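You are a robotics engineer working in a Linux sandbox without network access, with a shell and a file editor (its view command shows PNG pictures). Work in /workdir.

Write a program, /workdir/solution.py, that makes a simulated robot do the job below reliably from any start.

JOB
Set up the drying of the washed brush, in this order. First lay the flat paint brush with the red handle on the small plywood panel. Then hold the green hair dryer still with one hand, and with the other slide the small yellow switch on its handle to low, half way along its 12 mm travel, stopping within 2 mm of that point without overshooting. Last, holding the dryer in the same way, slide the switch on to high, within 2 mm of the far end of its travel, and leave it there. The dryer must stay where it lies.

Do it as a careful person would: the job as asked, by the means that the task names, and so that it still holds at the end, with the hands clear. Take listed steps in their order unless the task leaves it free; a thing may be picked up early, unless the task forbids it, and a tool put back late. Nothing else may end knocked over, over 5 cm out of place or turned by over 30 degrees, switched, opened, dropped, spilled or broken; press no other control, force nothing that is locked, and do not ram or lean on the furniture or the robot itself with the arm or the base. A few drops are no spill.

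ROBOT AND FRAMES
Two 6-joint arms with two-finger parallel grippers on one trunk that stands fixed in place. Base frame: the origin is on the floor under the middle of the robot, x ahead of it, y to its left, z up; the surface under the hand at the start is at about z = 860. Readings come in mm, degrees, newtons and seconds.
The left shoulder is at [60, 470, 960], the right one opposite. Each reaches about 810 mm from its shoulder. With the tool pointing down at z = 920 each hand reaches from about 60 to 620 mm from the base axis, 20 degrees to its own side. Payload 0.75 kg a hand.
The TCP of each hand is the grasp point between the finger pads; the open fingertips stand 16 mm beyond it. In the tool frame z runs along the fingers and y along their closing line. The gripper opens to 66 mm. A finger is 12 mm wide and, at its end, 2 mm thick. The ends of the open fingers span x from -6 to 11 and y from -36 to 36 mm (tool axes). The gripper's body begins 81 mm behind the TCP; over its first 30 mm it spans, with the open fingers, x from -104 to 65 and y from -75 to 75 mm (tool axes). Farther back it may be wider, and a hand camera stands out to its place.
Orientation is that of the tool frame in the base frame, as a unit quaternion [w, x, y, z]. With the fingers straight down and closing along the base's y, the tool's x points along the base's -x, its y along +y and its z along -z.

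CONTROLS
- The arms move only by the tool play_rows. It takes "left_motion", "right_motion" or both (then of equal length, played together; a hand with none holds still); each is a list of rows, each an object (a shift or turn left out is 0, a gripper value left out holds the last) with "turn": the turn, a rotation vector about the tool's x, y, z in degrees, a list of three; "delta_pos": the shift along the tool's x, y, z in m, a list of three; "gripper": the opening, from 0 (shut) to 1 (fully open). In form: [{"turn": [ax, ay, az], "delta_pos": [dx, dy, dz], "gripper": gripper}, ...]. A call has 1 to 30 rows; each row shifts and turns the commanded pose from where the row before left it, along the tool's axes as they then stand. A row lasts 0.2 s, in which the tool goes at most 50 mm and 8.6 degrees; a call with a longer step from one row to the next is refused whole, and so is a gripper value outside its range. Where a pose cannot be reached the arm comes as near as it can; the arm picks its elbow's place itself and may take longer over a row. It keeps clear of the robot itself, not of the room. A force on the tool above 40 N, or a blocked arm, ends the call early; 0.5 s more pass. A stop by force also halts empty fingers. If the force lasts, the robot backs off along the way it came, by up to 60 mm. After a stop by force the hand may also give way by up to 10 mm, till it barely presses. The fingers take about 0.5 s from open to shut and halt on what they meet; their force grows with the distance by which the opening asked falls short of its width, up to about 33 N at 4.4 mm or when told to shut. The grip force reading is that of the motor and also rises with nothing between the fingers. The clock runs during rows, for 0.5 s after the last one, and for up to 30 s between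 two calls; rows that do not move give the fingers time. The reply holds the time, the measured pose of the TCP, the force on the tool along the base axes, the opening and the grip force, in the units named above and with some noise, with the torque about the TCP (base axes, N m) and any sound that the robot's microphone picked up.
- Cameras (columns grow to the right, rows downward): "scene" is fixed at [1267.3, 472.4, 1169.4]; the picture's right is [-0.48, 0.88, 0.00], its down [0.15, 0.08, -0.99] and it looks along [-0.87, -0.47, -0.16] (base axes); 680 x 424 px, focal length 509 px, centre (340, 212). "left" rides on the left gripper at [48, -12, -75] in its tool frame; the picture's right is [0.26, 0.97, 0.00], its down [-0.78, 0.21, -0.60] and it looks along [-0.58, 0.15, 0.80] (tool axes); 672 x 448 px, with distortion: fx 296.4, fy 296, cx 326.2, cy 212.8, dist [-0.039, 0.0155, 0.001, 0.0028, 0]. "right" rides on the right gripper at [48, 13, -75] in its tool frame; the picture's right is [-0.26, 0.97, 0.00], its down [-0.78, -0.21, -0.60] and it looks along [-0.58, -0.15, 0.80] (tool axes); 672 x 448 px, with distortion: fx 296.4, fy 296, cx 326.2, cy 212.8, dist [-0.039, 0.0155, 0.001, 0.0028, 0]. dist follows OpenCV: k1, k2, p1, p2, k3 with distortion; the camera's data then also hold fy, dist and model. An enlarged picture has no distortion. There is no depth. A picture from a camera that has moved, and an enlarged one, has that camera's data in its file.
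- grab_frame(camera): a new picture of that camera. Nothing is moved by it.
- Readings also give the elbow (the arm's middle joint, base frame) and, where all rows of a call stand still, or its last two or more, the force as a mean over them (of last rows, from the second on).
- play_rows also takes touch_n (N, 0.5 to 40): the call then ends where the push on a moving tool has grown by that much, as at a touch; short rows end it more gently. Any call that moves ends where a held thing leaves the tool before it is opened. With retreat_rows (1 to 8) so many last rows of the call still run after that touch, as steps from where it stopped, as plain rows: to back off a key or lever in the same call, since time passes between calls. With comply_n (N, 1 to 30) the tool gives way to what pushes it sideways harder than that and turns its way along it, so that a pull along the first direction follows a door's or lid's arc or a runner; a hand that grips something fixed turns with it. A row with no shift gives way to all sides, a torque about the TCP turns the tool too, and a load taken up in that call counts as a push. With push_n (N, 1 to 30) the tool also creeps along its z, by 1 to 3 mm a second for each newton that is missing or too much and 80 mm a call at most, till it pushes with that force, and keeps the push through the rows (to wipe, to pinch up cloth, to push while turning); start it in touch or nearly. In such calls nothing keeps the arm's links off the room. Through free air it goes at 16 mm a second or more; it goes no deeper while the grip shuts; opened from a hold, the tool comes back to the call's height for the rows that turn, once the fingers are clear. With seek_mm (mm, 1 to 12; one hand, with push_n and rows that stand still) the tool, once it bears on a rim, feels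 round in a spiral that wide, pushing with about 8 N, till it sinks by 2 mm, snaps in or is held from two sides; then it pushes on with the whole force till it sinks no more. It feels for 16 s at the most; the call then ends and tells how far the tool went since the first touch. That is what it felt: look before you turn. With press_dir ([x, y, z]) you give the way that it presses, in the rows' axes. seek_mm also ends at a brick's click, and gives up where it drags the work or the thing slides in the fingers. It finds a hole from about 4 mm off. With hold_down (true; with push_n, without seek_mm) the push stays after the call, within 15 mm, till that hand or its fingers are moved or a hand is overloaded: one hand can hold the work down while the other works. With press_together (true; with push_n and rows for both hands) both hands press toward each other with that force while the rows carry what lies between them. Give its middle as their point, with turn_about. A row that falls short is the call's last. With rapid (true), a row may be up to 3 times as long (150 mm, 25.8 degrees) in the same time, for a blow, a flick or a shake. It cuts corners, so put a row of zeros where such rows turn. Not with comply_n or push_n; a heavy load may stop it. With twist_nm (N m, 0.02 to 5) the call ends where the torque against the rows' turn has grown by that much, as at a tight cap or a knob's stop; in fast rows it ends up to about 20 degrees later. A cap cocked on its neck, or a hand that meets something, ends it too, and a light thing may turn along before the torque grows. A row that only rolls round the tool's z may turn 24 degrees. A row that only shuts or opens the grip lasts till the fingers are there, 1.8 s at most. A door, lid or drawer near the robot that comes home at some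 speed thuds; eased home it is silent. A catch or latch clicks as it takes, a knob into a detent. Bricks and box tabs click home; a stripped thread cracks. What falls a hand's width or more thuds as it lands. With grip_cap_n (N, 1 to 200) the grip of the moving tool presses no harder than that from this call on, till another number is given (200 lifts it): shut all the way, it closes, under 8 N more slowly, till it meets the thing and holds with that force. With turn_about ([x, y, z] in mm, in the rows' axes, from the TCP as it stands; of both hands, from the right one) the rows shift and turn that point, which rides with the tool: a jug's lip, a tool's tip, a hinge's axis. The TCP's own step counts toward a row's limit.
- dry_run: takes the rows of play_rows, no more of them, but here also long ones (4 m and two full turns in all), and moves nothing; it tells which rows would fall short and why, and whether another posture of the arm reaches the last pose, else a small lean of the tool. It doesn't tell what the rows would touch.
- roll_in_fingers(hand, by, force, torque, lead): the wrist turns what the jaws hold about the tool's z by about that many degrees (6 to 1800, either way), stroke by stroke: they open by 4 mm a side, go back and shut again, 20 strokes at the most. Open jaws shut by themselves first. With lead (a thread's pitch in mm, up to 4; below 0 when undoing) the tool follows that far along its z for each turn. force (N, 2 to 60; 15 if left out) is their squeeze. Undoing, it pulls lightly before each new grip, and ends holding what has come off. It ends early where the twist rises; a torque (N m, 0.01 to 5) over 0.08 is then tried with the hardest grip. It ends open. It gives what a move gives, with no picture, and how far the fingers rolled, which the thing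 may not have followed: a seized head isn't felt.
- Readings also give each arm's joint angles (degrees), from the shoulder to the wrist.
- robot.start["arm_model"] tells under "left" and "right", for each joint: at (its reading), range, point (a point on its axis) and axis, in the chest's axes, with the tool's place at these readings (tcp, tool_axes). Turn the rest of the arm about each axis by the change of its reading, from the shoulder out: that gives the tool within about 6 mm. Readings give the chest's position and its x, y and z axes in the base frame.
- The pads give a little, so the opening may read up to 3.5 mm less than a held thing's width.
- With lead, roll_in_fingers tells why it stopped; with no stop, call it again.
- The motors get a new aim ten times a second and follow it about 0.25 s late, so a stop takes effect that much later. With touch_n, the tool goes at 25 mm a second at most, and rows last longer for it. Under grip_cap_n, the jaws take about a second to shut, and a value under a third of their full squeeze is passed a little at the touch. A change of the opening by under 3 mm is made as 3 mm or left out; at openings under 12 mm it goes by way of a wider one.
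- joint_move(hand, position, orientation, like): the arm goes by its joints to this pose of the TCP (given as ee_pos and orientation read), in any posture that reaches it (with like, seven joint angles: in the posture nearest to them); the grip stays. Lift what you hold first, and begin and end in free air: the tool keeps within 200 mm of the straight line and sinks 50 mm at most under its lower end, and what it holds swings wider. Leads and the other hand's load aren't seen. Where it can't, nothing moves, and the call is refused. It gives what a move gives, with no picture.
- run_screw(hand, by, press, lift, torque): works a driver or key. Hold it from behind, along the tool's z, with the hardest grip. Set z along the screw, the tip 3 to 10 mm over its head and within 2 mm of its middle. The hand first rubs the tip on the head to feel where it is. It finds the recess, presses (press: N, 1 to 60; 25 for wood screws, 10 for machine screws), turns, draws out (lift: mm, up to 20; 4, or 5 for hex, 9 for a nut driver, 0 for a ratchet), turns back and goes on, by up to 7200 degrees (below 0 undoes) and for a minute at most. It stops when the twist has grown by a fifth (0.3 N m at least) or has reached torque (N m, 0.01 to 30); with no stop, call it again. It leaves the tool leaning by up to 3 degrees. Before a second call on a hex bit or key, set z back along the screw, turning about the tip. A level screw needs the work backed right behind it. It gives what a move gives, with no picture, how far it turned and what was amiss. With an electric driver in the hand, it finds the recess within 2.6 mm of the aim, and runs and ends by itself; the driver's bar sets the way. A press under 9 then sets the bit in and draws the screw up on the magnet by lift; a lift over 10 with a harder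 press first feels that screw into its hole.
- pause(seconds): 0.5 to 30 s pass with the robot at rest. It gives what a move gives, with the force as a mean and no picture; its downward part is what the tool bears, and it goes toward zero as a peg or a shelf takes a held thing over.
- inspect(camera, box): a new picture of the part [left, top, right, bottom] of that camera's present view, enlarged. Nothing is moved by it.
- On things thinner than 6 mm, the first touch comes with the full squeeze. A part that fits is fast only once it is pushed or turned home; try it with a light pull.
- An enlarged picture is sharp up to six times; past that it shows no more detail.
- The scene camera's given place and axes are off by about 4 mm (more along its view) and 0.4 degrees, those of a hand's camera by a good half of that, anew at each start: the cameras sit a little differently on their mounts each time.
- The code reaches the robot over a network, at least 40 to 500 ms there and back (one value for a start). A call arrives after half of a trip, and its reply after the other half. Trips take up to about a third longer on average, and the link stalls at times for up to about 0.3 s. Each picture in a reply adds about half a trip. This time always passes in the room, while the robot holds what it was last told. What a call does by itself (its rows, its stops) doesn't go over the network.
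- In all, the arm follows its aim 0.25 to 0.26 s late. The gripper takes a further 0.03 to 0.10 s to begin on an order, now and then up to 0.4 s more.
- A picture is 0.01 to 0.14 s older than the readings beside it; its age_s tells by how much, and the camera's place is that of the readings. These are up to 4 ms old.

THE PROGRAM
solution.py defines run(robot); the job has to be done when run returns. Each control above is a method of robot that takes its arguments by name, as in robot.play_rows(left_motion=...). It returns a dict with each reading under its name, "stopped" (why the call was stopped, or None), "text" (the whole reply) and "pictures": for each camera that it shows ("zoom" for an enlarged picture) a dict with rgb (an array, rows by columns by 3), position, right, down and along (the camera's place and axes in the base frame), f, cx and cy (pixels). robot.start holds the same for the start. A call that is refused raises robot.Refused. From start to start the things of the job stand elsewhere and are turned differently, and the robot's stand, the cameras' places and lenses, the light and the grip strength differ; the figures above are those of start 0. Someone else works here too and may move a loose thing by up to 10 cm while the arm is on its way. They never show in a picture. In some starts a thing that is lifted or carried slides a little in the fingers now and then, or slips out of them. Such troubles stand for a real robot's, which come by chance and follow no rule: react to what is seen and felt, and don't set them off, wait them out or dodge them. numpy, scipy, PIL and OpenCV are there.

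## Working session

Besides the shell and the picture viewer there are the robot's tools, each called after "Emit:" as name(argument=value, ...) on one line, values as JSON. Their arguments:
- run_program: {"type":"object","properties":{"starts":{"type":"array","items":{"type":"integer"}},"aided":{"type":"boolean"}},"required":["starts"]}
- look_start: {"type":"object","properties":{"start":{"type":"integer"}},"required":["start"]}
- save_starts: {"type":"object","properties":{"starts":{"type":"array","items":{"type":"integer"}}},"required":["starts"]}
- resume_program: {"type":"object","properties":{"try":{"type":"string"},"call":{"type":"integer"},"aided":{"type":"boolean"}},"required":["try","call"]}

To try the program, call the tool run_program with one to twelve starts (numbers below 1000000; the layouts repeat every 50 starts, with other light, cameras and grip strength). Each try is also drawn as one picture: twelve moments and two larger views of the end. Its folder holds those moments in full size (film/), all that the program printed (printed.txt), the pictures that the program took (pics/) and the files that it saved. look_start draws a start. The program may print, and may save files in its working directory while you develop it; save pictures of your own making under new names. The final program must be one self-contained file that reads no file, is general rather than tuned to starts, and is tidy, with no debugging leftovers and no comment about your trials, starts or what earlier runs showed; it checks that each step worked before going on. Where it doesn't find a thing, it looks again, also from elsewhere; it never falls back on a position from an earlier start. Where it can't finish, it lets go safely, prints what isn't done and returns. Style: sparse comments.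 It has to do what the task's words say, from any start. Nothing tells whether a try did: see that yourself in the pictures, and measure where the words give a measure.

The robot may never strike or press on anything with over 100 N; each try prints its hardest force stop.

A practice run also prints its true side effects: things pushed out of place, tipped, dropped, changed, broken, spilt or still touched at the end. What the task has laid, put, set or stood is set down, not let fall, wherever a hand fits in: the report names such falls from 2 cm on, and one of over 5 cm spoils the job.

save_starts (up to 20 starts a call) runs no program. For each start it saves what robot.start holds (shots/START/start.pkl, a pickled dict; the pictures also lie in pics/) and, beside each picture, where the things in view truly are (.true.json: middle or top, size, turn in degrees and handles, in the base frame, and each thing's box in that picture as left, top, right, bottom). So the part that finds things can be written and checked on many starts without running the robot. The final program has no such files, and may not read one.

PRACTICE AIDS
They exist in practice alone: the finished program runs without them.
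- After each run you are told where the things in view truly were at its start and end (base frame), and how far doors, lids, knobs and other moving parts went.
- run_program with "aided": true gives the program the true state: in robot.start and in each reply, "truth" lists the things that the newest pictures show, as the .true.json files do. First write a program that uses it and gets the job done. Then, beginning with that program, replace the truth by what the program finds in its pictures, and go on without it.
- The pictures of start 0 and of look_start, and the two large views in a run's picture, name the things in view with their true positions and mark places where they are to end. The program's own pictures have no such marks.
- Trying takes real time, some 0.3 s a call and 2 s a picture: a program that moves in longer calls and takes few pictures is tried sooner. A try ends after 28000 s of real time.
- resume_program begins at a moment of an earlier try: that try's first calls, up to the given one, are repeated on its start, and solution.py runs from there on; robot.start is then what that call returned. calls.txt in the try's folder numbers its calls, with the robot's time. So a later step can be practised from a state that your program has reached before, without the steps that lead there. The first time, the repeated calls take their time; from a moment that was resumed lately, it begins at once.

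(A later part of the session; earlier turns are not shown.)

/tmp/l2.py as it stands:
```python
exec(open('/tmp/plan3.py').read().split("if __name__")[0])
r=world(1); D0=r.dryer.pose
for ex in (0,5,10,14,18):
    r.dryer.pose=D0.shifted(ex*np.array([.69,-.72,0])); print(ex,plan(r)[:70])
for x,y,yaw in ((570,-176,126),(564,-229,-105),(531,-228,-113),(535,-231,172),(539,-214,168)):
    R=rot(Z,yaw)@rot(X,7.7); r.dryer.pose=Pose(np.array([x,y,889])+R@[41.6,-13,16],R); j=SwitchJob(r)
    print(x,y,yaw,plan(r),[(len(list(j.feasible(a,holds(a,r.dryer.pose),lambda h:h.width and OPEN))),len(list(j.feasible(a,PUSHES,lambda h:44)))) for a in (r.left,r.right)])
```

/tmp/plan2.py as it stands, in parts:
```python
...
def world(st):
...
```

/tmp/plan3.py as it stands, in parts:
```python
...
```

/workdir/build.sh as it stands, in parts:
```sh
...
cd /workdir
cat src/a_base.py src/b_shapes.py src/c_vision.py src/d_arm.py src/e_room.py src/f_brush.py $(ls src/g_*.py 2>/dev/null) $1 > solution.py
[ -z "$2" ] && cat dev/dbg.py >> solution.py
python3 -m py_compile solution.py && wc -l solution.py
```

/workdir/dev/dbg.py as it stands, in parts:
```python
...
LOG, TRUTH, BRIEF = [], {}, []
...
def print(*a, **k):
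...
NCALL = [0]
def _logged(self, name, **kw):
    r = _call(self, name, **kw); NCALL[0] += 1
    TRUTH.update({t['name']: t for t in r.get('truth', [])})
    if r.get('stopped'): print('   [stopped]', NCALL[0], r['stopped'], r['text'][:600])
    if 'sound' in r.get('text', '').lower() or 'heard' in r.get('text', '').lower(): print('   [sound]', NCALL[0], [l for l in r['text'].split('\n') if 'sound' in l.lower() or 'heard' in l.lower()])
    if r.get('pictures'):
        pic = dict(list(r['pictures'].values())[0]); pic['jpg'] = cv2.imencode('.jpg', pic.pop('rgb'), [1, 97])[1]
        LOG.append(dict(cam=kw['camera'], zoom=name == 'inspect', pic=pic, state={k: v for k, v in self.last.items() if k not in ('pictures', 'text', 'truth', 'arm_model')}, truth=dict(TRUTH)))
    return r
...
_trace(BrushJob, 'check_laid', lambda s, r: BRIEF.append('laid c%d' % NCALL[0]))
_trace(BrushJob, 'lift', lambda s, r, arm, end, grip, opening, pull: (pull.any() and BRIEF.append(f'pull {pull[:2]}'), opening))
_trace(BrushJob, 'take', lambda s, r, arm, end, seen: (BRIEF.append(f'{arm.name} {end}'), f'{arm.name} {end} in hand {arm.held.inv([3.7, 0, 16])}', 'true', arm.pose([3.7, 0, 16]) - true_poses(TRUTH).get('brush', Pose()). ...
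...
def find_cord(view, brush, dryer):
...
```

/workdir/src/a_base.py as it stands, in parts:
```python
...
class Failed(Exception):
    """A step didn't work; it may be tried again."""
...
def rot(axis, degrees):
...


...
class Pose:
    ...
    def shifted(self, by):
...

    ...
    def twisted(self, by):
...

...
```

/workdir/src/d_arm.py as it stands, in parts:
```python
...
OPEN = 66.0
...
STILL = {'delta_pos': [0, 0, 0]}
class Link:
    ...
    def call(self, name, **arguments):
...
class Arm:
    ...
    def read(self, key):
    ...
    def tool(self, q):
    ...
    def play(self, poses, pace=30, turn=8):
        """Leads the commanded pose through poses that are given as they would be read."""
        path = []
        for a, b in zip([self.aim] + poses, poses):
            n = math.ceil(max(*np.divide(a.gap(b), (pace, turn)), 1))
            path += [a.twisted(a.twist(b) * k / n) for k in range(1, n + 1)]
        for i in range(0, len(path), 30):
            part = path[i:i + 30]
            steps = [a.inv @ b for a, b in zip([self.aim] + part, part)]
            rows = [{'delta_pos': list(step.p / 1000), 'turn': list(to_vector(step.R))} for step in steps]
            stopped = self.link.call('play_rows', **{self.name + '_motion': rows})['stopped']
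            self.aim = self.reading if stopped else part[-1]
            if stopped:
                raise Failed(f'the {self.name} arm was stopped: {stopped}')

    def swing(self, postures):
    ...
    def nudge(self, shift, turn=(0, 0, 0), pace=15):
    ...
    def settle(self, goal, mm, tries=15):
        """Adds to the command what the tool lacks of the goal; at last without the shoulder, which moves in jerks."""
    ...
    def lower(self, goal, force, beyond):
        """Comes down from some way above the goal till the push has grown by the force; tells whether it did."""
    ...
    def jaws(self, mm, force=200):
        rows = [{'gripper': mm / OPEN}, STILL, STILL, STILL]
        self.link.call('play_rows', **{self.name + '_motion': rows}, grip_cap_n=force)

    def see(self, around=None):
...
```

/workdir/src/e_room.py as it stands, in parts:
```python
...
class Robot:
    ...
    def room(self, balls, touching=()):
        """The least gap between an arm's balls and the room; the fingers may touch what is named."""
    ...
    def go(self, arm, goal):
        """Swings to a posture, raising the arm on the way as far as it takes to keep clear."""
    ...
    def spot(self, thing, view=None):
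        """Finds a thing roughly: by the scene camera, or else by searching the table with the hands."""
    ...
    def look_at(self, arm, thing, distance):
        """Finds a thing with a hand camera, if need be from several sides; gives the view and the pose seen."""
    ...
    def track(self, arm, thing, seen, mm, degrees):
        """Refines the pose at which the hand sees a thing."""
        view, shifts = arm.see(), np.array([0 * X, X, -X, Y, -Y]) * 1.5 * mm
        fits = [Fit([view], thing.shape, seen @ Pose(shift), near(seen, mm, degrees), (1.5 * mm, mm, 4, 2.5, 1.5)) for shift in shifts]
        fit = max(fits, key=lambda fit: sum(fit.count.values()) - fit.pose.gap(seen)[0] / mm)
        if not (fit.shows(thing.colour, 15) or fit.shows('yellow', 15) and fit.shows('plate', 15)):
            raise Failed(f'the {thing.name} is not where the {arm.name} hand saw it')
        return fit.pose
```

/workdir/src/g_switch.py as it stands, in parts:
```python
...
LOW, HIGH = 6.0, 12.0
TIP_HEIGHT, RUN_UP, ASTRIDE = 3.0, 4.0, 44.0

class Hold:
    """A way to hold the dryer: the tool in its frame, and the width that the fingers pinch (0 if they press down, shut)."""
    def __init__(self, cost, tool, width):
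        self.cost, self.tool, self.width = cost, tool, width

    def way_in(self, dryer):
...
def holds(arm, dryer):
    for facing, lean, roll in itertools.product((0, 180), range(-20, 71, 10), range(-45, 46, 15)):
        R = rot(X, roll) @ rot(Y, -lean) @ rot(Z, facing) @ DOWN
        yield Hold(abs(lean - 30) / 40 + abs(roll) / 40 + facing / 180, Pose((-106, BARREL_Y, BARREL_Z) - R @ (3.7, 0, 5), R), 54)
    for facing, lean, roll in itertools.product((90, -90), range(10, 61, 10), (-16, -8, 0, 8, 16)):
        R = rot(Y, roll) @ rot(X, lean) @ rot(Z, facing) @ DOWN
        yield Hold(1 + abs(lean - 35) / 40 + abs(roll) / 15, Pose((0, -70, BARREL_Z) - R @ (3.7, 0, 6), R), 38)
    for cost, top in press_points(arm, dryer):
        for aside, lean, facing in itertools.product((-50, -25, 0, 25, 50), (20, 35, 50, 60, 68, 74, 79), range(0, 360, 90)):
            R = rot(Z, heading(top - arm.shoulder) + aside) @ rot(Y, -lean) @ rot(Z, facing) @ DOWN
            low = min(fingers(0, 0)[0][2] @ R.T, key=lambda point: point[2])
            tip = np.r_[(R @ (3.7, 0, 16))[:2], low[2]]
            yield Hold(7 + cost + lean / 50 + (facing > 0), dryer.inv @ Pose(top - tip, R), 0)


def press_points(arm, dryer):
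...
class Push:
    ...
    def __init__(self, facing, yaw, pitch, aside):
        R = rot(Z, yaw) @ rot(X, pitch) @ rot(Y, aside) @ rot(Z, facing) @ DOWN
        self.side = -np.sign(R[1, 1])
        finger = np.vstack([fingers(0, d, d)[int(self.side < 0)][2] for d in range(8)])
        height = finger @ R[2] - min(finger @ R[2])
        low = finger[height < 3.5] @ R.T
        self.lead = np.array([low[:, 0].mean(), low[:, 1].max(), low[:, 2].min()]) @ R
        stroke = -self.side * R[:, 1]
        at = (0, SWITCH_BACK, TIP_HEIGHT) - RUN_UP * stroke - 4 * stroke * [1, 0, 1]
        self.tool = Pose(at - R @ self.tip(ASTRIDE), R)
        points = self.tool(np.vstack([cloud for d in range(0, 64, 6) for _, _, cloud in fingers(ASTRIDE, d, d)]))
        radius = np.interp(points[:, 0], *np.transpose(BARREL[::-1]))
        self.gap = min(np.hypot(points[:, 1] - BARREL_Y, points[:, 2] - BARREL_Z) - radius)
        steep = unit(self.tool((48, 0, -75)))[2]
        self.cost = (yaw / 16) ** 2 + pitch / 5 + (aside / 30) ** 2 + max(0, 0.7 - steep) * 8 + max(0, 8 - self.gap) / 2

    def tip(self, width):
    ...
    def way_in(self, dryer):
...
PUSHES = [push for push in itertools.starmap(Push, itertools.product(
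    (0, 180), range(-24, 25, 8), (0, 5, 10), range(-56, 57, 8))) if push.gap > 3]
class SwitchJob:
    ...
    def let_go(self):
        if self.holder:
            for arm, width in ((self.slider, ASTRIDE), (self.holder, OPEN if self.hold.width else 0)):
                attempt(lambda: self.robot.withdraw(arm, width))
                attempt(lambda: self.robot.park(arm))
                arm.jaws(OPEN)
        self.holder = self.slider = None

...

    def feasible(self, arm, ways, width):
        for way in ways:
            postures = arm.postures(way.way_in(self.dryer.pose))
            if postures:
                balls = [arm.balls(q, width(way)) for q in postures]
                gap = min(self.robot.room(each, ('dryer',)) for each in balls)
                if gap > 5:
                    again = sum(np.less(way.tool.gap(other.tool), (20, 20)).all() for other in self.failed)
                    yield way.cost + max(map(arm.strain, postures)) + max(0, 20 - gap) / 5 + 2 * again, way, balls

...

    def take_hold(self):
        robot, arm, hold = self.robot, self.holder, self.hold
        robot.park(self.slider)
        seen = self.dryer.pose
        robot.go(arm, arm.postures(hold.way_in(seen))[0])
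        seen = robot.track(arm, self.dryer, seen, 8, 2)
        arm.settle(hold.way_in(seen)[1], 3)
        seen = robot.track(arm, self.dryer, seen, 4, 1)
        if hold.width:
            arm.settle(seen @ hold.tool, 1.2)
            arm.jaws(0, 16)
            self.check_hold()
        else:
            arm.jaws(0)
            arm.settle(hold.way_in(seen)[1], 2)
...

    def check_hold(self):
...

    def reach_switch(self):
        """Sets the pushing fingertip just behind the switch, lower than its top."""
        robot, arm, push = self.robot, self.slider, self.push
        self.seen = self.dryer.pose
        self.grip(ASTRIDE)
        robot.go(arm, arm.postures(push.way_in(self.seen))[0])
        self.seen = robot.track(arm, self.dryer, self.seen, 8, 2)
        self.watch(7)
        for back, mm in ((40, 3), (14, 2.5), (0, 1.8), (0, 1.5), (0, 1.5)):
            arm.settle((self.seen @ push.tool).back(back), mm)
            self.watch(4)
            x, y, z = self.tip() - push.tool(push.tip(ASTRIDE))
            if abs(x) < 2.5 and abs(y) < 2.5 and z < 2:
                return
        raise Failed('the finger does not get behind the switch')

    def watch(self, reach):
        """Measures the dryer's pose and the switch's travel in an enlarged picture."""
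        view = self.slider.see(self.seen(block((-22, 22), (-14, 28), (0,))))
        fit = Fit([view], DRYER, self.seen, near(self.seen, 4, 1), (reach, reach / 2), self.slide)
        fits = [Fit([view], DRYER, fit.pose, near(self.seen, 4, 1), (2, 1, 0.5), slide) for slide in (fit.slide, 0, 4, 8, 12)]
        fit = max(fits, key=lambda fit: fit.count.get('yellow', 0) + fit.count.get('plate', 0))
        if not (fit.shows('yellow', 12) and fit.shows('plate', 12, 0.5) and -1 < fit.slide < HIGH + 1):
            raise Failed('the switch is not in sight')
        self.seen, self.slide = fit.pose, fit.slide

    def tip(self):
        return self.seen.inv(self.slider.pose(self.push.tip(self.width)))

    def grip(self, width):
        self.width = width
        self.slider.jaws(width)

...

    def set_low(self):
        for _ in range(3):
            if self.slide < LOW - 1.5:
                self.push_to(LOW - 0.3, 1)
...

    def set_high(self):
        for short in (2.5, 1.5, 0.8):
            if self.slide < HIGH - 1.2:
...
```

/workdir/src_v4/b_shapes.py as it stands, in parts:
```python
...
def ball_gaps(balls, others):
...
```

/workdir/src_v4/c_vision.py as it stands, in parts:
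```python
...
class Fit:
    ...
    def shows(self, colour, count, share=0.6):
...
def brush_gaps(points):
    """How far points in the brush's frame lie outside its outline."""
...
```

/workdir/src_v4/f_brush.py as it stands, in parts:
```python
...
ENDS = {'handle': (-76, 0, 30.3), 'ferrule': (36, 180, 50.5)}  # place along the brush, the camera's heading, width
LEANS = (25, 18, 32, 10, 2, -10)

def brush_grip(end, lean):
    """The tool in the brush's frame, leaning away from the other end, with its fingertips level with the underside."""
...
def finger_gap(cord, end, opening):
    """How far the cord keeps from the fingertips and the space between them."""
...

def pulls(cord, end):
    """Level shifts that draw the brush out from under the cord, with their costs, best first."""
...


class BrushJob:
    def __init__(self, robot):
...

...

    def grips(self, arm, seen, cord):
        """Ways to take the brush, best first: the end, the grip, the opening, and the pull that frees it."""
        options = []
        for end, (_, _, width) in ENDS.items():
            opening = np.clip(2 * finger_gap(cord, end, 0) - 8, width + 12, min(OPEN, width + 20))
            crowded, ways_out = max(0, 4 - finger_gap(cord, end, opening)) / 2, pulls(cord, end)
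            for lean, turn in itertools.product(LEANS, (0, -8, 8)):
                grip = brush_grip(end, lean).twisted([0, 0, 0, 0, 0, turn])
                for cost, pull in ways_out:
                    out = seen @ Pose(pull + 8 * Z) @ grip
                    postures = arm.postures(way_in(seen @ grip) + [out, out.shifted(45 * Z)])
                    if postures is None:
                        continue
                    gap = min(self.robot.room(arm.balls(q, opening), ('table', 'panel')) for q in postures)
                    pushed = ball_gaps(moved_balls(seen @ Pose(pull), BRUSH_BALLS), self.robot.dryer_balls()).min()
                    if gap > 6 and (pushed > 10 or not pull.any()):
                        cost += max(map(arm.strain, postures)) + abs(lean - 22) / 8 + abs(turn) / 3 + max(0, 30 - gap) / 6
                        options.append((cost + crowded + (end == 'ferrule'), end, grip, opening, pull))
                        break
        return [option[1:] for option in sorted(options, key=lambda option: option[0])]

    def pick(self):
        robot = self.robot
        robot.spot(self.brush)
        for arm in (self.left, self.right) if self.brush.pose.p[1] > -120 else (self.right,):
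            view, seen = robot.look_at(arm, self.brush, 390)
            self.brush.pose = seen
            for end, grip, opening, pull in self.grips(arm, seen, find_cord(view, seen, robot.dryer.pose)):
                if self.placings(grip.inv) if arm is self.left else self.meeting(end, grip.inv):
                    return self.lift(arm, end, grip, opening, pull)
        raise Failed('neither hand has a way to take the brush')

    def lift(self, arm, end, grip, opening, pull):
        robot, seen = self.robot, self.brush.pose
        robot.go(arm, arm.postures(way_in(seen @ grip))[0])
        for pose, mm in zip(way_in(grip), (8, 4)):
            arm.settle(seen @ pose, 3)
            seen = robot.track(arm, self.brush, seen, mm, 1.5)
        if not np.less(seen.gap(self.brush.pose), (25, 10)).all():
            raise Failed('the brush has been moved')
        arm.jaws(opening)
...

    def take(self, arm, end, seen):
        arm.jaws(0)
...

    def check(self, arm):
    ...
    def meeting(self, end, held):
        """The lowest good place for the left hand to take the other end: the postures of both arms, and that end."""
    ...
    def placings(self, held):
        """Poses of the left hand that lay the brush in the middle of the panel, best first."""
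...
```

```bash
cd /workdir; python3 - <<'E'
s=open('src/f_brush.py').read()
a=s.index('def pulls(cord, end):'); b=s.index('class BrushJob:')
s=s[:a]+'''def way_out(end, grip, tipping):
    """Poses that lift the brush and tip it, with its free end kept low, so that a cord across it slides off."""
    x = ENDS[end][0]
    return [Pose((x, 0, 45 + (110 + abs(x)) * math.sin(math.radians(a))), rot(Y, -np.sign(x) * a)) @ Pose(-x * X) @ grip
            for a in np.linspace(0, tipping, 1 + tipping // 16)]


'''+s[b:]
s=s.replace('LEANS = (25, 18, 32, 10, 2, -10)','LEANS = (25, 18, 32, 38, 10, 2, -10)')
a=s.index('    def grips(self, arm, seen, cord):'); b=s.index('    def take(self, arm, end, seen):')
s=s[:a]+'''    def grips(self, arm, seen, cord):
        """Ways to take the brush, best first: the end, the grip, the opening, and the way out."""
        options, across = [], cord[brush_gaps(cord) < 2, 0]
        for end, (x, _, width) in ENDS.items():
            opening = np.clip(2 * finger_gap(cord, end, 0) - 8, width + 12, min(OPEN, width + 20))
            crowded = max(0, 4 - finger_gap(cord, end, opening)) / 2 + 10 * any(across * np.sign(x) > abs(x) - 8)
            tippings = {72: 0, 64: 0.7, 56: 2, 48: 5, 0: 20} if len(across) else {0: 0}
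            for lean, turn, tipping in itertools.product(LEANS, (0, -8, 8), tippings):
                grip = brush_grip(end, lean).twisted([0, 0, 0, 0, 0, turn])
                out = way_out(end, grip, tipping)
                postures = arm.postures([seen @ pose for pose in way_in(grip) + out])
                gap = postures and min(self.robot.room(arm.balls(q, opening), ('table', 'panel')) for q in postures)
                if postures and gap > 6:
                    cost = max(map(arm.strain, postures[:4])) + abs(lean - 22) / 8 + abs(turn) / 3 + max(0, 30 - gap) / 6
                    options.append((cost + tippings[tipping] + crowded + (end == 'ferrule'), end, grip, opening, out))
        return [option[1:] for option in sorted(options, key=lambda option: option[0])]

    def pick(self):
        robot = self.robot
        robot.spot(self.brush)
        for arm in (self.left, self.right) if self.brush.pose.p[1] > -120 else (self.right,):
            view, seen = robot.look_at(arm, self.brush, 390)
            self.brush.pose = seen
            for end, grip, opening, out in self.grips(arm, seen, find_cord(view, seen, robot.dryer.pose))[:25]:
                if self.placings(grip.inv) if arm is self.left else self.meeting(end, grip.inv):
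                    return self.lift(arm, end, grip, opening, out)
        raise Failed('neither hand has a way to take the brush')

    def lift(self, arm, end, grip, opening, out):
        robot, seen = self.robot, self.brush.pose
        robot.go(arm, arm.postures(way_in(seen @ grip))[0])
        for pose, mm in zip(way_in(grip), (8, 4)):
            arm.settle(seen @ pose, 3)
            seen = robot.track(arm, self.brush, seen, mm, 1.5)
        if not np.less(seen.gap(self.brush.pose), (25, 10)).all():
            raise Failed('the brush has been moved')
        arm.jaws(opening)
        arm.settle((seen @ grip).shifted(28 * Z), 2.5)
        if arm.lower(seen @ grip, 6, 6):
            arm.nudge(6 * Z)
        self.take(arm, end, seen)
        arm.nudge(45 * Z, pace=10)
        if len(out) > 1:
            arm.follow([seen @ pose for pose in out])
            arm.nudge(25 * Z, pace=3)
        self.check(arm)

'''+s[b:]
open('src/f_brush.py','w').write(s)

s=open('src/d_arm.py').read()
s=s.replace('''            stopped = self.link.call('play_rows', **{self.name + '_motion': rows})['stopped']
            self.aim = self.reading if stopped else part[-1]
            if stopped:
                raise Failed(f'the {self.name} arm was stopped: {stopped}')
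''','''            stopped = self.send(rows)
            if stopped:
                raise Failed(f'the {self.name} arm was stopped: {stopped}')
            self.aim = part[-1]

    def send(self, rows, **options):
        stopped = self.link.call('play_rows', **{self.name + '_motion': rows}, **options)['stopped']
        if stopped:
            self.aim = self.reading
        return stopped

    def follow(self, poses):
        to_reading = self.tool(self.joints - self.offsets) @ self.tool(self.joints).inv
        self.play([to_reading @ pose for pose in poses], 15, 4)
''')
s=s.replace('''        rows = [{'gripper': mm / OPEN}, STILL, STILL, STILL]
        self.link.call('play_rows', **{self.name + '_motion': rows}, grip_cap_n=force)
''','''        self.send([{'gripper': mm / OPEN}, STILL, STILL, STILL], grip_cap_n=force)
''')
open('src/d_arm.py','w').write(s)

s=open('src/e_room.py').read()
s=s.replace("if not (fit.shows(thing.colour, 15) or fit.shows('yellow', 15) and fit.shows('plate', 15)):",
"if not (fit.shows(thing.colour, 15) or fit.shows(thing.colour, 35, 0.45) or fit.shows('yellow', 15) and fit.shows('plate', 15)):")
open('src/e_room.py','w').write(s)

s=open('src/g_switch.py').read()
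s=s.replace('''            tip = np.r_[(R @ (3.7, 0, 16))[:2], low[2]]
            yield Hold(7 + cost + lean / 50 + (facing > 0), dryer.inv @ Pose(top - tip, R), 0)
''','''            tip = np.r_[(R @ (3.7, 0, 16))[:2], low[2]]
            blind = facing == 180 and lean > 60
            yield Hold(7 + cost + lean / 50 + (facing > 0) + 6 * blind, dryer.inv @ Pose(top - tip, R), 0)
''')
s=s.replace('''        self.side = -np.sign(R[1, 1])
''','''        self.side, self.narrowest = -np.sign(R[1, 1]), 16 + abs(yaw) / 6
''')
a=s.index('    def feasible('); b=s.index('    def take_hold(')
s=s[:a]+'''    def feasible(self, arm, ways):
        """The ways that an arm can take, best first, with their costs and the arm's balls along them."""
        options = []
        for way in ways:
            postures = arm.postures(way.way_in(self.dryer.pose))
            if postures:
                balls = [arm.balls(q, way.opening) for q in postures]
                gap = min(self.robot.room(each, ('dryer',)) for each in balls)
                if gap > 5:
                    restless = isinstance(way, Push) * max(0, 42 - postures[-1][2]) / 4
                    again = sum(np.less(way.tool.gap(other.tool), (20, 20)).all() for other in self.failed)
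                    cost = way.cost + max(map(arm.strain, postures)) + max(0, 20 - gap) / 5 + restless + 2 * again
                    options.append((cost, way, balls))
        return sorted(options, key=lambda option: option[0])

    def pairs(self, holder):
        pushes = self.feasible(holder.other, PUSHES)[:150]
        if pushes:
            swept = np.vstack([np.vstack(balls) for _, _, balls in pushes])
            for cost, hold, balls in self.feasible(holder, holds(holder, self.dryer.pose))[:150]:
                apart = ball_gaps(swept, balls[-1]).reshape(len(pushes), -1).min(1)
                costs = cost + np.array([option[0] for option in pushes]) + np.maximum(0, 40 - apart) / 6 + 1e3 * (apart < 15)
                if costs.min() < 1e3:
                    yield costs.min(), holder, hold, pushes[costs.argmin()][1]

'''+s[b:]
s=s.replace("self.cost, self.tool, self.width = cost, tool, width","self.cost, self.tool, self.width, self.opening = cost, tool, width, width and OPEN")
s=s.replace("self.side, self.narrowest = -np.sign(R[1, 1]), 16 + abs(yaw) / 6","self.side, self.opening, self.narrowest = -np.sign(R[1, 1]), ASTRIDE, 16 + abs(yaw) / 6")
s=s.replace("(self.holder, OPEN if self.hold.width else 0)","(self.holder, self.hold.opening)")
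a=s.index('    def reach_switch('); b=s.index('    def watch(')
s=s[:a]+'''    def reach_switch(self):
        robot, arm, push = self.robot, self.slider, self.push
        self.seen = self.dryer.pose
        self.grip(ASTRIDE)
        robot.go(arm, arm.postures(push.way_in(self.seen))[0])
        self.seen = robot.track(arm, self.dryer, self.seen, 8, 2)
        self.watch(7)
        for back, mm in ((40, 3), (14, 2.5)):
            arm.settle((self.seen @ push.tool).back(back), mm)
            self.watch(4)

    def step_up(self):
        """Brings the pushing fingertip close behind the switch, lower than its top, with room for the grip to close."""
        arm, push = self.slider, self.push
        self.grip(ASTRIDE - min(round(self.slide), 8))
        goal = push.tool.shifted((self.slide - (ASTRIDE - self.width) / 2) * Y)
        for mm in (1.8, 1.5, 1.5, 0):
            x, y, z = self.tip() - goal(push.tip(self.width))
            if abs(x) < 2.5 and abs(y) < 3 and z < 2:
                break
            if not mm:
                raise Failed('the finger does not get behind the switch')
            arm.settle(self.seen @ goal, mm)
            self.watch(4)
        for _ in range(5):
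            if self.gap() > 2:
                arm.nudge(min(self.gap() - 1, 2.5) * self.seen.R[:, 1])
                self.watch(4)

'''+s[b:]
a=s.index('    def grip(self, width):'); b=s.index('    def set_low(')
s=s[:a]+'''    def gap(self):
        return SWITCH_BACK + self.slide - self.tip()[1]

    def grip(self, width):
        if abs(width - self.slider.width) > 1.5:
            self.slider.jaws(width)
        self.width = width

    def push_to(self, goal, short):
        """Closes the grip in even steps, looking after each, till the switch is near its goal; then lets it come to rest."""
        self.check_hold()
        self.step_up()
        start = self.seen
        while goal - self.slide > short and self.seen.gap(start)[0] < 8 and self.gap() > -5:
            rest = goal - self.slide
            step = max(0, self.gap()) + 0.9 * rest / max(1, rest // 1.75)
            width = max(self.width - max(2 * step, GRIP_STEP), self.push.narrowest)
            if self.width - width < GRIP_STEP - 0.01:
                break
            self.grip(width)
            self.watch(4)
        self.grip(self.width + 7)
        self.robot.link.call('pause', seconds=2.5)
        self.watch(4)

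'''+s[b:]
s=s.replace("TIP_HEIGHT, RUN_UP, ASTRIDE = 3.0, 4.0, 44.0","TIP_HEIGHT, RUN_UP, ASTRIDE, GRIP_STEP = 3.0, 4.0, 44.0, 3.1")
s=s.replace('''        for _ in range(3):
            if self.slide < LOW - 1.5:''','''        for _ in range(4):
            if self.slide < LOW - 1.5:''')
s=s.replace("for short in (2.5, 1.5, 0.8):","for short in (2.5, 2, 1.5, 0.8):")
open('src/g_switch.py','w').write(s)

s=open('dev/dbg.py').read()
s=s.replace("lambda s, r, arm, end, grip, opening, pull: (pull.any() and BRIEF.append(f'pull {pull[:2]}'), opening))","lambda s, r, arm, end, grip, opening, out: (len(out) > 1 and BRIEF.append(f'tip {out[0].gap(out[-1])[1]:.0f}'), opening))")
s=s.replace("if r.get('stopped'): print('   [stopped]', NCALL[0], r['stopped'], r['text'][:600])","if r.get('stopped'): print('   [stopped]', NCALL[0], r['stopped'][:90])")
open('dev/dbg.py','w').write(s)
E
sed -i 's/j.feasible(a,holds(a,r.dryer.pose),lambda h:h.width and OPEN)/j.feasible(a,holds(a,r.dryer.pose))/; s/j.feasible(a,PUSHES,lambda h:44)/j.feasible(a,PUSHES)/' /tmp/l2.py
cat > /tmp/tipplan.py <<'E'
exec(open('/tmp/plan2.py').read().split('def plan')[0])
rng=np.random.default_rng(0); r=world(4); j=BrushJob(r); import collections; C=collections.Counter()
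for k in range(60):
    b=Pose((rng.uniform(370,565),rng.uniform(-490,-290),868),rot(Z,rng.uniform(-180,180))); cx=rng.choice([-90,-60,-20,10,60,90])
    cord=np.array([(cx,y,0) for y in range(-100,100,2)],float); t=time.time()
    G=j.grips(r.right,b,cord)
    if not G: print(b.p.round(),round(b.yaw),cx,'NONE'); continue
    end,grip,op,out=G[0]; tip=round(out[0].gap(out[-1])[1]); bad=cx*np.sign(ENDS[end][0])>abs(ENDS[end][0])-8
    C[tip,bool(bad)]+=1
    if tip<56 or bad: print(b.p.round(),round(b.yaw),cx,end,tip,bad,np.degrees(np.arccos(-grip.R[2,2])).round(),'%.1fs'%(time.time()-t))
print(C)
E
python3 /tmp/tipplan.py & python3 /tmp/plan3.py | cut -c1-175; wait
```

```text
[ 564. -300.  868.] -14 90 handle 48 False 32.0 0.1s
[ 513. -367.  868.] -170 -90 handle 72 True 2.0 0.1s
Counter({(72, False): 46, (64, False): 7, (56, False): 5, (48, False): 1, (72, True): 1})
600
0 [ 359. -134.] -140 6.3 left w38 hc 1.1 q [-70  32  91  55  18 113.] | way -1 c 1.6 gap 8 x [ 0.9  0.3 -0.4] y [ 0.3 -1   0 ] z [-0.4 -0.1 -0.9] q [ 49  10 107  -6  41  -4.] 
1 [ 534. -231.] -90 19.1 left w0 hc 15.5 q [-46  67  31  -2   9 -88.] | way -1 c 0.0 gap 9 x [1 0 0.] y [ 0 -1  0.] z [ 0 -0 -1.] q [ 28  35  64  -4  74 -61.] apart 51 0.6s
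2 [ 443. -146.] -61 2.0 left w54 hc 0.4 q [ -45   38   75  -30   34 -145.] | way -1 c 0.0 gap 9 x [1 0 0.] y [ 0 -1  0.] z [ 0 -0 -1.] q [ 45  29  74 -11  72 -71.] apart 46 5.
3 [ 451. -242.] -35 1.1 left w54 hc 0.0 q [-66  56  40  30  58 140.] | way -1 c 0.0 gap 9 x [1 0 0.] y [ 0 -1  0.] z [ 0 -0 -1.] q [  33   16   94   -5   59 -110.] apart 40 2.
4 [409. -73.] -119 4.9 left w38 hc 1.4 q [ -70   31   98   94   30 -126.] | way -1 c 1.4 gap 7 x [-0.9 -0.1  0.4] y [-0.1  1   0 ] z [-0.4 -0.1 -0.9] q [ 48  27  78  -1  59 15
5 [ 578. -198.] 91 13.6 left w0 hc 9.8 q [-65  66  33  84  34   0.] | way -1 c 1.6 gap 7 x [0.8 0  0.5] y [-0 -1  0.] z [ 0.5 -0  -0.8] q [ 17  47  49  33  83 104.] apart 45 0
6 [569. -44.] 90 10.9 right w54 hc 0.0 q [ 25  34  76  33  67 105.] | way -1 c 9.8 gap 4 x [-0.5 -0.4  0.8] y [-0.4  0.9  0.2] z [-0.8 -0.2 -0.6] q [ -37   58   38  -46   47 -
7 [ 475. -111.] -20 1.7 left w54 hc 0.0 q [-64  35  80  44  49 112.] | way -1 c 0.0 gap 9 x [1 0 0.] y [ 0 -1  0.] z [ 0 -0 -1.] q [  44   35   65   -5   70 -116.] apart 40 4.
8 [529. -52.] -23 3.0 left w54 hc 0.0 q [-54  31  88  44  38 121.] | way -1 c 1.3 gap 10 x [-1   0  -0.3] y [0  1  0.1] z [ 0.3  0.1 -1 ] q [ 48  48  44 -21  69  76.] apart 41
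9 [ 489. -159.] -110 4.9 left w38 hc 1.4 q [-69  57  49  59  42 -88.] | way -1 c 1.4 gap 7 x [-0.9 -0.1  0.4] y [-0.1  1   0 ] z [-0.4 -0.1 -0.9] q [ 33  29  76   6  62 131.] 
10 [601. -75.] -3 3.8 left w54 hc 0.5 q [-59  47  61  54  58 103.] | way -1 c 2.6 gap 12 x [0.9 0.2 0.4] y [ 0.3 -1  -0.1] z [ 0.4  0.2 -0.9] q [  37   51   40    0   61 -154.
11 [522.  10.] 31 4.2 left w54 hc 0.6 q [-68  44  62  42  78  68.] | way -1 c 3.4 gap 11 x [0.8 0.3 0.5] y [ 0.4 -0.9  0 ] z [ 0.5  0.2 -0.8] q [ 43  44  56  17  48 162.] apar
12 [ 470. -113.] 170 4.9 right w54 hc 1.4 q [27 37 65 -0 66 38.] | way -1 c 3.6 gap 10 x [-0.6  0.2  0.7] y [ 0.3  1  -0 ] z [-0.7  0.2 -0.7] q [-62  52  47  36  40 121.] apar
13 [ 406. -108.] -141 6.9 left w38 hc 1.1 q [-63  31  93  46  12 126.] | way -1 c 1.6 gap 8 x [ 0.9  0.3 -0.4] y [ 0.3 -1   0 ] z [-0.4 -0.1 -0.9] q [47 19 94 -5 45 -7.] apart
14 [ 377. -100.] -115 1.3 left w54 hc 0.4 q [-43  51  47 -27  55 -91.] | way -1 c 0.1 gap 9 x [ 1   0  -0.1] y [ 0 -1  0.] z [-0.1 -0  -1 ] q [ 51  23  85  -6  63 -12.] apart 
15 [515. -72.] 58 4.6 left w54 hc 1.9 q [-67  52  44  25  54  45.] | way -1 c 0.3 gap 8 x [1  0  0.3] y [-0 -1  0.] z [ 0.3 -0  -1 ] q [ 38  45  48  13  75 159.] apart 42 2.5s
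16 [ 436. -181.] -48 0.2 left w54 hc 0.2 q [-59  36  76  25  32 154.] | way -1 c 0.0 gap 9 x [1 0 0.] y [ 0 -1  0.] z [ 0 -0 -1.] q [ 38  22  85   1  65 -94.] apart 54 3.9s
17 [463. -67.] -34 2.6 left w54 hc 0.2 q [-55  27  90  26  41 143.] | way -1 c 0.2 gap 9 x [-1  -0.1  0 ] y [-0.1  1   0 ] z [-0  0 -1.] q [48 42 51 -8 78 75.] apart 44 5.4s
18 [419. -25.] -88 2.4 left w54 hc 0.2 q [ -35   35   77  -25   47 -112.] | way -1 c 0.3 gap 8 x [-1   0   0.3] y [0 1 0.] z [-0.3  0  -1 ] q [ 51  41  53  -1  76 137.] apart 
19 [ 356. -108.] -173 3.5 right w54 hc 0.8 q [38 37 64 -7 82 32.] | way -1 c 2.8 gap 10 x [-0.7  0.2  0.6] y [0.3 1  0 ] z [-0.6  0.2 -0.8] q [-74  50  47  40  63 100.] apart 
```

```bash
cd /workdir; python3 - <<'E'
s=open('src/f_brush.py').read()
a=s.index('def way_out('); b=s.index('class BrushJob:')
s=s[:a]+'''def way_out(end, grip, tipping, draw):
    """Poses that lift the brush, draw it back and tip it, with its free end kept low, so that a cord across it slides off."""
    x = ENDS[end][0]
    return [Pose((x + np.sign(x) * draw * share, 0, 45 + (110 + abs(x)) * math.sin(math.radians(tipping * share))),
                 rot(Y, -np.sign(x) * tipping * share)) @ Pose(-x * X) @ grip for share in np.linspace(0, 1, 5 if tipping else 1)]


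'''+s[b:]
a=s.index('            for lean, turn, tipping in'); b=s.index('        return [option[1:] for option in sorted(options, key=lambda option: option[0])]')
s=s[:a]+'''            for lean, turn, tipping, draw in itertools.product(LEANS, (0, -8, 8), tippings, (0, 80) if len(across) else (0,)):
                grip = brush_grip(end, lean).twisted([0, 0, 0, 0, 0, turn])
                out = way_out(end, grip, tipping, draw)
                postures = arm.postures([seen @ pose for pose in way_in(grip) + out])
                if postures is None:
                    continue
                gap = min(self.robot.room(arm.balls(q, opening, grip.inv if k > 2 else None), ('table', 'panel'))
                          for k, q in enumerate(postures))
                if gap > 6:
                    cost = max(map(arm.strain, postures[:4])) + abs(lean - 22) / 8 + abs(turn) / 3 + max(0, 30 - gap) / 6
                    options.append((cost + tippings[tipping] + draw / 200 + crowded + (end == 'ferrule'), end, grip, opening, out))
'''+s[b:]
open('src/f_brush.py','w').write(s)
E
sed -i 's/range(60)/range(150)/' /tmp/tipplan.py; python3 /tmp/tipplan.py; ./build.sh src/h_main.py
```

```text
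[ 541. -311.  868.] -163 -90 handle 72 True 10.0 0.2s
Counter({(72, False): 125, (64, False): 15, (56, False): 9, (72, True): 1})
1463 solution.py
```

Emit:
run_program(starts=[4,1,11,18,12,13,15,16], aided=true)

```text
start 4: the program ran to its end; ended at 224 s after 156 calls; force stops 0; side effects: none; picture: runs/021_start4/film.png
truly, at the start (base frame, mm): paint brush middle [561.0, -303.0, 868.0], turned -126.0 degrees; plywood painting panel middle [435.0, 290.0, 869.0], turned 161.0 degrees; hair dryer middle [441.0, -46.0, 888.0], turned -118.0 degrees; hair dryer switch middle [409.0, -72.0, 913.0], slid to -0.0 (shut 0.0, open 12.0)
truly, at the end (base frame, mm): paint brush middle [430.0, 296.0, 886.0], turned -39.0 degrees; plywood painting panel middle [431.0, 286.0, 869.0], turned 163.0 degrees; hair dryer middle [443.0, -44.0, 888.0], turned -119.0 degrees; hair dryer switch middle [421.0, -76.0, 915.0], slid to 12.0 (shut 0.0, open 12.0); spray can cap middle [635.0, 550.0, 1034.0], turned -80.0 degrees; black spray can middle [635.0, 550.0, 943.0], turned -80.0 degrees; webbing spray can middle [597.0, 722.0, 929.0], turned -53.0 degrees; hair dryer impeller middle [474.0, -123.0, 906.0], turned to 283115.8 degrees (shut 0.0, open 360.0)
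truly, parts that move: hair dryer switch slides from 0 (shut) to 12 (open) mm: -0 at the start, -0 to 12 on the way, 12 at the end; hair dryer impeller turns from 0 (shut) to 360 (open) degrees: -1.7 at the start, -1.7 to 283116 on the way, 283116 at the end
right ferrule | tip 56 | left handle | laid c86 | hold right 38/42 | s=5.6/5.5 | s=11.9/12.0 | c156 Done: the brush lies on the panel and the switch is at 11.9 mm.

start 1: the program ran to its end; ended at 247 s after 186 calls; force stops 0; side effects: none; picture: runs/021_start1/film.png
truly, at the start (base frame, mm): paint brush middle [519.0, -402.0, 868.0], turned -50.0 degrees; plywood painting panel middle [455.0, 216.0, 869.0], turned -165.0 degrees; hair dryer middle [549.0, -189.0, 892.0], turned -90.0 degrees; hair dryer switch middle [534.0, -231.0, 911.0], slid to -0.0 (shut 0.0, open 12.0); spray can cap middle [685.0, 450.0, 1034.0], turned -80.0 degrees; spray nozzle middle [647.0, 622.0, 1008.0], slid to -0.0 (shut 0.0, open 3.0); black spray can middle [685.0, 450.0, 943.0], turned -80.0 degrees; webbing spray can middle [647.0, 622.0, 929.0], turned -53.0 degrees; grey painted glass shard middle [471.0, 806.0, 865.0], turned -90.0 degrees; white painted glass shard middle [528.0, 805.0, 865.0], turned -90.0 degrees; spray can cap middle [820.0, 415.0, 1034.0], turned -105.0 degrees
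truly, at the end (base frame, mm): paint brush middle [449.0, 211.0, 886.0], turned -165.0 degrees; plywood painting panel middle [455.0, 214.0, 869.0], turned -165.0 degrees; hair dryer middle [550.0, -185.0, 891.0], turned -95.0 degrees; hair dryer switch middle [543.0, -227.0, 912.0], slid to 12.0 (shut 0.0, open 12.0); hair dryer impeller middle [611.0, -246.0, 900.0], turned to 241644.0 degrees (shut 0.0, open 360.0); white canvas middle [825.0, 135.0, 870.0], turned -90.0 degrees
truly, parts that move: hair dryer switch slides from 0 (shut) to 12 (open) mm: -0 at the start, -0 to 12 on the way, 12 at the end; spray nozzle slides from 0 (shut) to 3 (open) mm: -0 at the start, -0 to -0 on the way, -0 at the end; hair dryer impeller turns from 0 (shut) to 360 (open) degrees: 241644 at the start, 241644 to 241644 on the way, 241644 at the end
right handle | left ferrule | laid c79 | hold left 0/0 | s=5.9/5.9 | s=11.9/12.0 | c186 Done: the brush lies on the panel and the switch is at 12.0 mm.

start 11: the program ran to its end; ended at 267 s after 196 calls; force stops 0; side effects: none; picture: runs/021_start11/film.png
truly, at the start (base frame, mm): paint brush middle [423.0, -364.0, 868.0], turned -139.0 degrees; plywood painting panel middle [439.0, 342.0, 869.0], turned 104.0 degrees; hair dryer middle [479.0, 1.0, 891.0], turned 31.0 degrees; hair dryer switch middle [522.0, 10.0, 911.0], slid to -0.0 (shut 0.0, open 12.0); hair dryer impeller middle [492.0, 87.0, 900.0], turned to -1.6 degrees (shut 0.0, open 360.0)
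truly, at the end (base frame, mm): paint brush middle [440.0, 345.0, 886.0], turned 104.0 degrees; plywood painting panel middle [441.0, 342.0, 869.0], turned 105.0 degrees; hair dryer middle [478.0, 0.0, 891.0], turned 31.0 degrees; hair dryer switch middle [516.0, 19.0, 912.0], slid to 12.0 (shut 0.0, open 12.0)
truly, parts that move: hair dryer switch slides from 0 (shut) to 12 (open) mm: -0 at the start, -0 to 12 on the way, 12 at the end; hair dryer impeller turns from 0 (shut) to 360 (open) degrees: -1.6 at the start, -1.6 to 213636 on the way, 213636 at the end
right handle | left ferrule | c77 Brush: the brush does not lie on the panel. | left handle | laid c130 | hold left 54/57 | s=7.7/7.5 | s=12.2/12.0 | c196 Done: the brush lies on the panel and the switch is at 12.0 mm.

start 18: the program ran to its end; ended at 238 s after 145 calls; force stops 0; side effects: none; picture: runs/021_start18/film.png
truly, at the start (base frame, mm): paint brush middle [454.0, -220.0, 868.0], turned 5.0 degrees; plywood painting panel middle [423.0, 321.0, 869.0], turned -178.0 degrees; hair dryer middle [433.0, 14.0, 888.0], turned -87.0 degrees
truly, at the end (base frame, mm): paint brush middle [423.0, 326.0, 886.0], turned 2.0 degrees; plywood painting panel middle [422.0, 329.0, 869.0], turned -179.0 degrees; hair dryer middle [433.0, 12.0, 888.0], turned -85.0 degrees; hair dryer switch middle [433.0, -27.0, 915.0], slid to 12.0 (shut 0.0, open 12.0)
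truly, parts that move: hair dryer switch slides from 0 (shut) to 12 (open) mm: -0 at the start, -0 to 12 on the way, 12 at the end; hair dryer impeller turns from 0 (shut) to 360 (open) degrees: -1.7 at the start, -1.7 to -1.7 on the way, -1.7 at the end
right ferrule | tip 72 | left handle | laid c72 | hold left 54/56 | s=6.1/6.1 | s=12.1/12.0 | c145 Done: the brush lies on the panel and the switch is at 12.0 mm.

start 12: the program ran to its end; ended at 201 s after 143 calls; force stops 0; side effects: none; picture: runs/021_start12/film.png
truly, at the start (base frame, mm): paint brush middle [538.0, -350.0, 868.0], turned 24.0 degrees; plywood painting panel middle [404.0, 219.0, 869.0], turned -12.0 degrees; hair dryer middle [508.0, -135.0, 891.0], turned 170.0 degrees; hair dryer switch middle [470.0, -112.0, 910.0], slid to -0.0 (shut 0.0, open 12.0)
truly, at the end (base frame, mm): paint brush middle [411.0, 240.0, 886.0], turned -6.0 degrees; plywood painting panel middle [404.0, 220.0, 869.0], turned -12.0 degrees; hair dryer middle [506.0, -136.0, 891.0], turned 170.0 degrees; hair dryer switch middle [466.0, -125.0, 912.0], slid to 12.0 (shut 0.0, open 12.0)
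truly, parts that move: hair dryer switch slides from 0 (shut) to 12 (open) mm: -0 at the start, -0 to 12 on the way, 12 at the end; hair dryer impeller turns from 0 (shut) to 360 (open) degrees: -1.8 at the start, -1.8 to -1.8 on the way, -1.8 at the end
right handle | left ferrule | laid c76 | hold right 54/55 | s=5.9/6.0 | s=12.0/12.0 | c143 Done: the brush lies on the panel and the switch is at 12.0 mm.

start 13: the program ran to its end; ended at 204 s after 143 calls; force stops 0; side effects: none; picture: runs/021_start13/film.png
truly, at the start (base frame, mm): paint brush middle [465.0, -385.0, 868.0], turned -102.0 degrees; plywood painting panel middle [404.0, 270.0, 869.0], turned -60.0 degrees; hair dryer middle [448.0, -93.0, 891.0], turned -141.0 degrees; hair dryer switch middle [406.0, -108.0, 910.0], slid to -0.0 (shut 0.0, open 12.0)
truly, at the end (base frame, mm): paint brush middle [407.0, 276.0, 886.0], turned -55.0 degrees; plywood painting panel middle [398.0, 268.0, 869.0], turned -58.0 degrees; hair dryer middle [450.0, -95.0, 891.0], turned -141.0 degrees; hair dryer switch middle [415.0, -119.0, 912.0], slid to 12.0 (shut 0.0, open 12.0)
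truly, parts that move: hair dryer switch slides from 0 (shut) to 12 (open) mm: -0 at the start, -0 to 12 on the way, 12 at the end; hair dryer impeller turns from 0 (shut) to 360 (open) degrees: -0.3 at the start, -0.3 to -0.3 on the way, -0.3 at the end
right ferrule | left handle | laid c78 | hold left 38/40 | s=4.7/4.7 | s=11.9/12.0 | c143 Done: the brush lies on the panel and the switch is at 12.0 mm.

start 15: the program ran to its end; ended at 261 s after 160 calls; force stops 0; side effects: none; picture: runs/021_start15/film.png
truly, at the start (base frame, mm): paint brush middle [544.0, -341.0, 868.0], turned -135.0 degrees; plywood painting panel middle [485.0, 374.0, 869.0], turned -93.0 degrees; hair dryer middle [480.0, -99.0, 891.0], turned 58.0 degrees; hair dryer switch middle [516.0, -71.0, 911.0], slid to -0.0 (shut 0.0, open 12.0); hair dryer impeller middle [454.0, -16.0, 900.0], turned to -1.6 degrees (shut 0.0, open 360.0)
truly, at the end (base frame, mm): paint brush middle [480.0, 372.0, 886.0], turned 85.0 degrees; plywood painting panel middle [482.0, 375.0, 869.0], turned -93.0 degrees; hair dryer middle [476.0, -96.0, 891.0], turned 59.0 degrees; hair dryer switch middle [501.0, -62.0, 912.0], slid to 12.0 (shut 0.0, open 12.0); spray can cap middle [685.0, 550.0, 1034.0], turned -80.0 degrees
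truly, parts that move: hair dryer switch slides from 0 (shut) to 12 (open) mm: -0 at the start, -0 to 12 on the way, 12 at the end; hair dryer impeller turns from 0 (shut) to 360 (open) degrees: -1.6 at the start, -1.6 to 284772 on the way, 284772 at the end
right ferrule | left handle | laid c81 | hold left 54/55 | s=5.4/5.3 | s=12.1/12.0 | c160 Done: the brush lies on the panel and the switch is at 12.1 mm.

start 16: the program ran to its end; ended at 206 s after 145 calls; force stops 0; side effects: none; picture: runs/021_start16/film.png
truly, at the start (base frame, mm): paint brush middle [442.0, -493.0, 868.0], turned 108.0 degrees; plywood painting panel middle [448.0, 185.0, 869.0], turned -63.0 degrees; hair dryer middle [419.0, -140.0, 891.0], turned -48.0 degrees; hair dryer switch middle [436.0, -182.0, 910.0], slid to -0.0 (shut 0.0, open 12.0); hair dryer impeller middle [506.0, -138.0, 900.0], turned to -0.4 degrees (shut 0.0, open 360.0)
truly, at the end (base frame, mm): paint brush middle [440.0, 188.0, 886.0], turned 116.0 degrees; plywood painting panel middle [447.0, 185.0, 869.0], turned -62.0 degrees; hair dryer middle [422.0, -141.0, 891.0], turned -48.0 degrees; hair dryer switch middle [447.0, -174.0, 912.0], slid to 12.0 (shut 0.0, open 12.0); black spray can middle [635.0, 450.0, 943.0], turned -80.0 degrees; webbing spray can middle [597.0, 622.0, 929.0], turned -53.0 degrees; hair dryer impeller middle [508.0, -139.0, 900.0], turned to 277213.0 degrees (shut 0.0, open 360.0)
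truly, parts that move: hair dryer switch slides from 0 (shut) to 12 (open) mm: -0 at the start, -0 to 12 on the way, 12 at the end; hair dryer impeller turns from 0 (shut) to 360 (open) degrees: -0.4 at the start, -0.4 to 277213 on the way, 277213 at the end
right handle | left ferrule | laid c73 | hold left 54/55 | s=5.8/5.7 | s=12.1/12.0 | c145 Done: the brush lies on the panel and the switch is at 12.1 mm.
```

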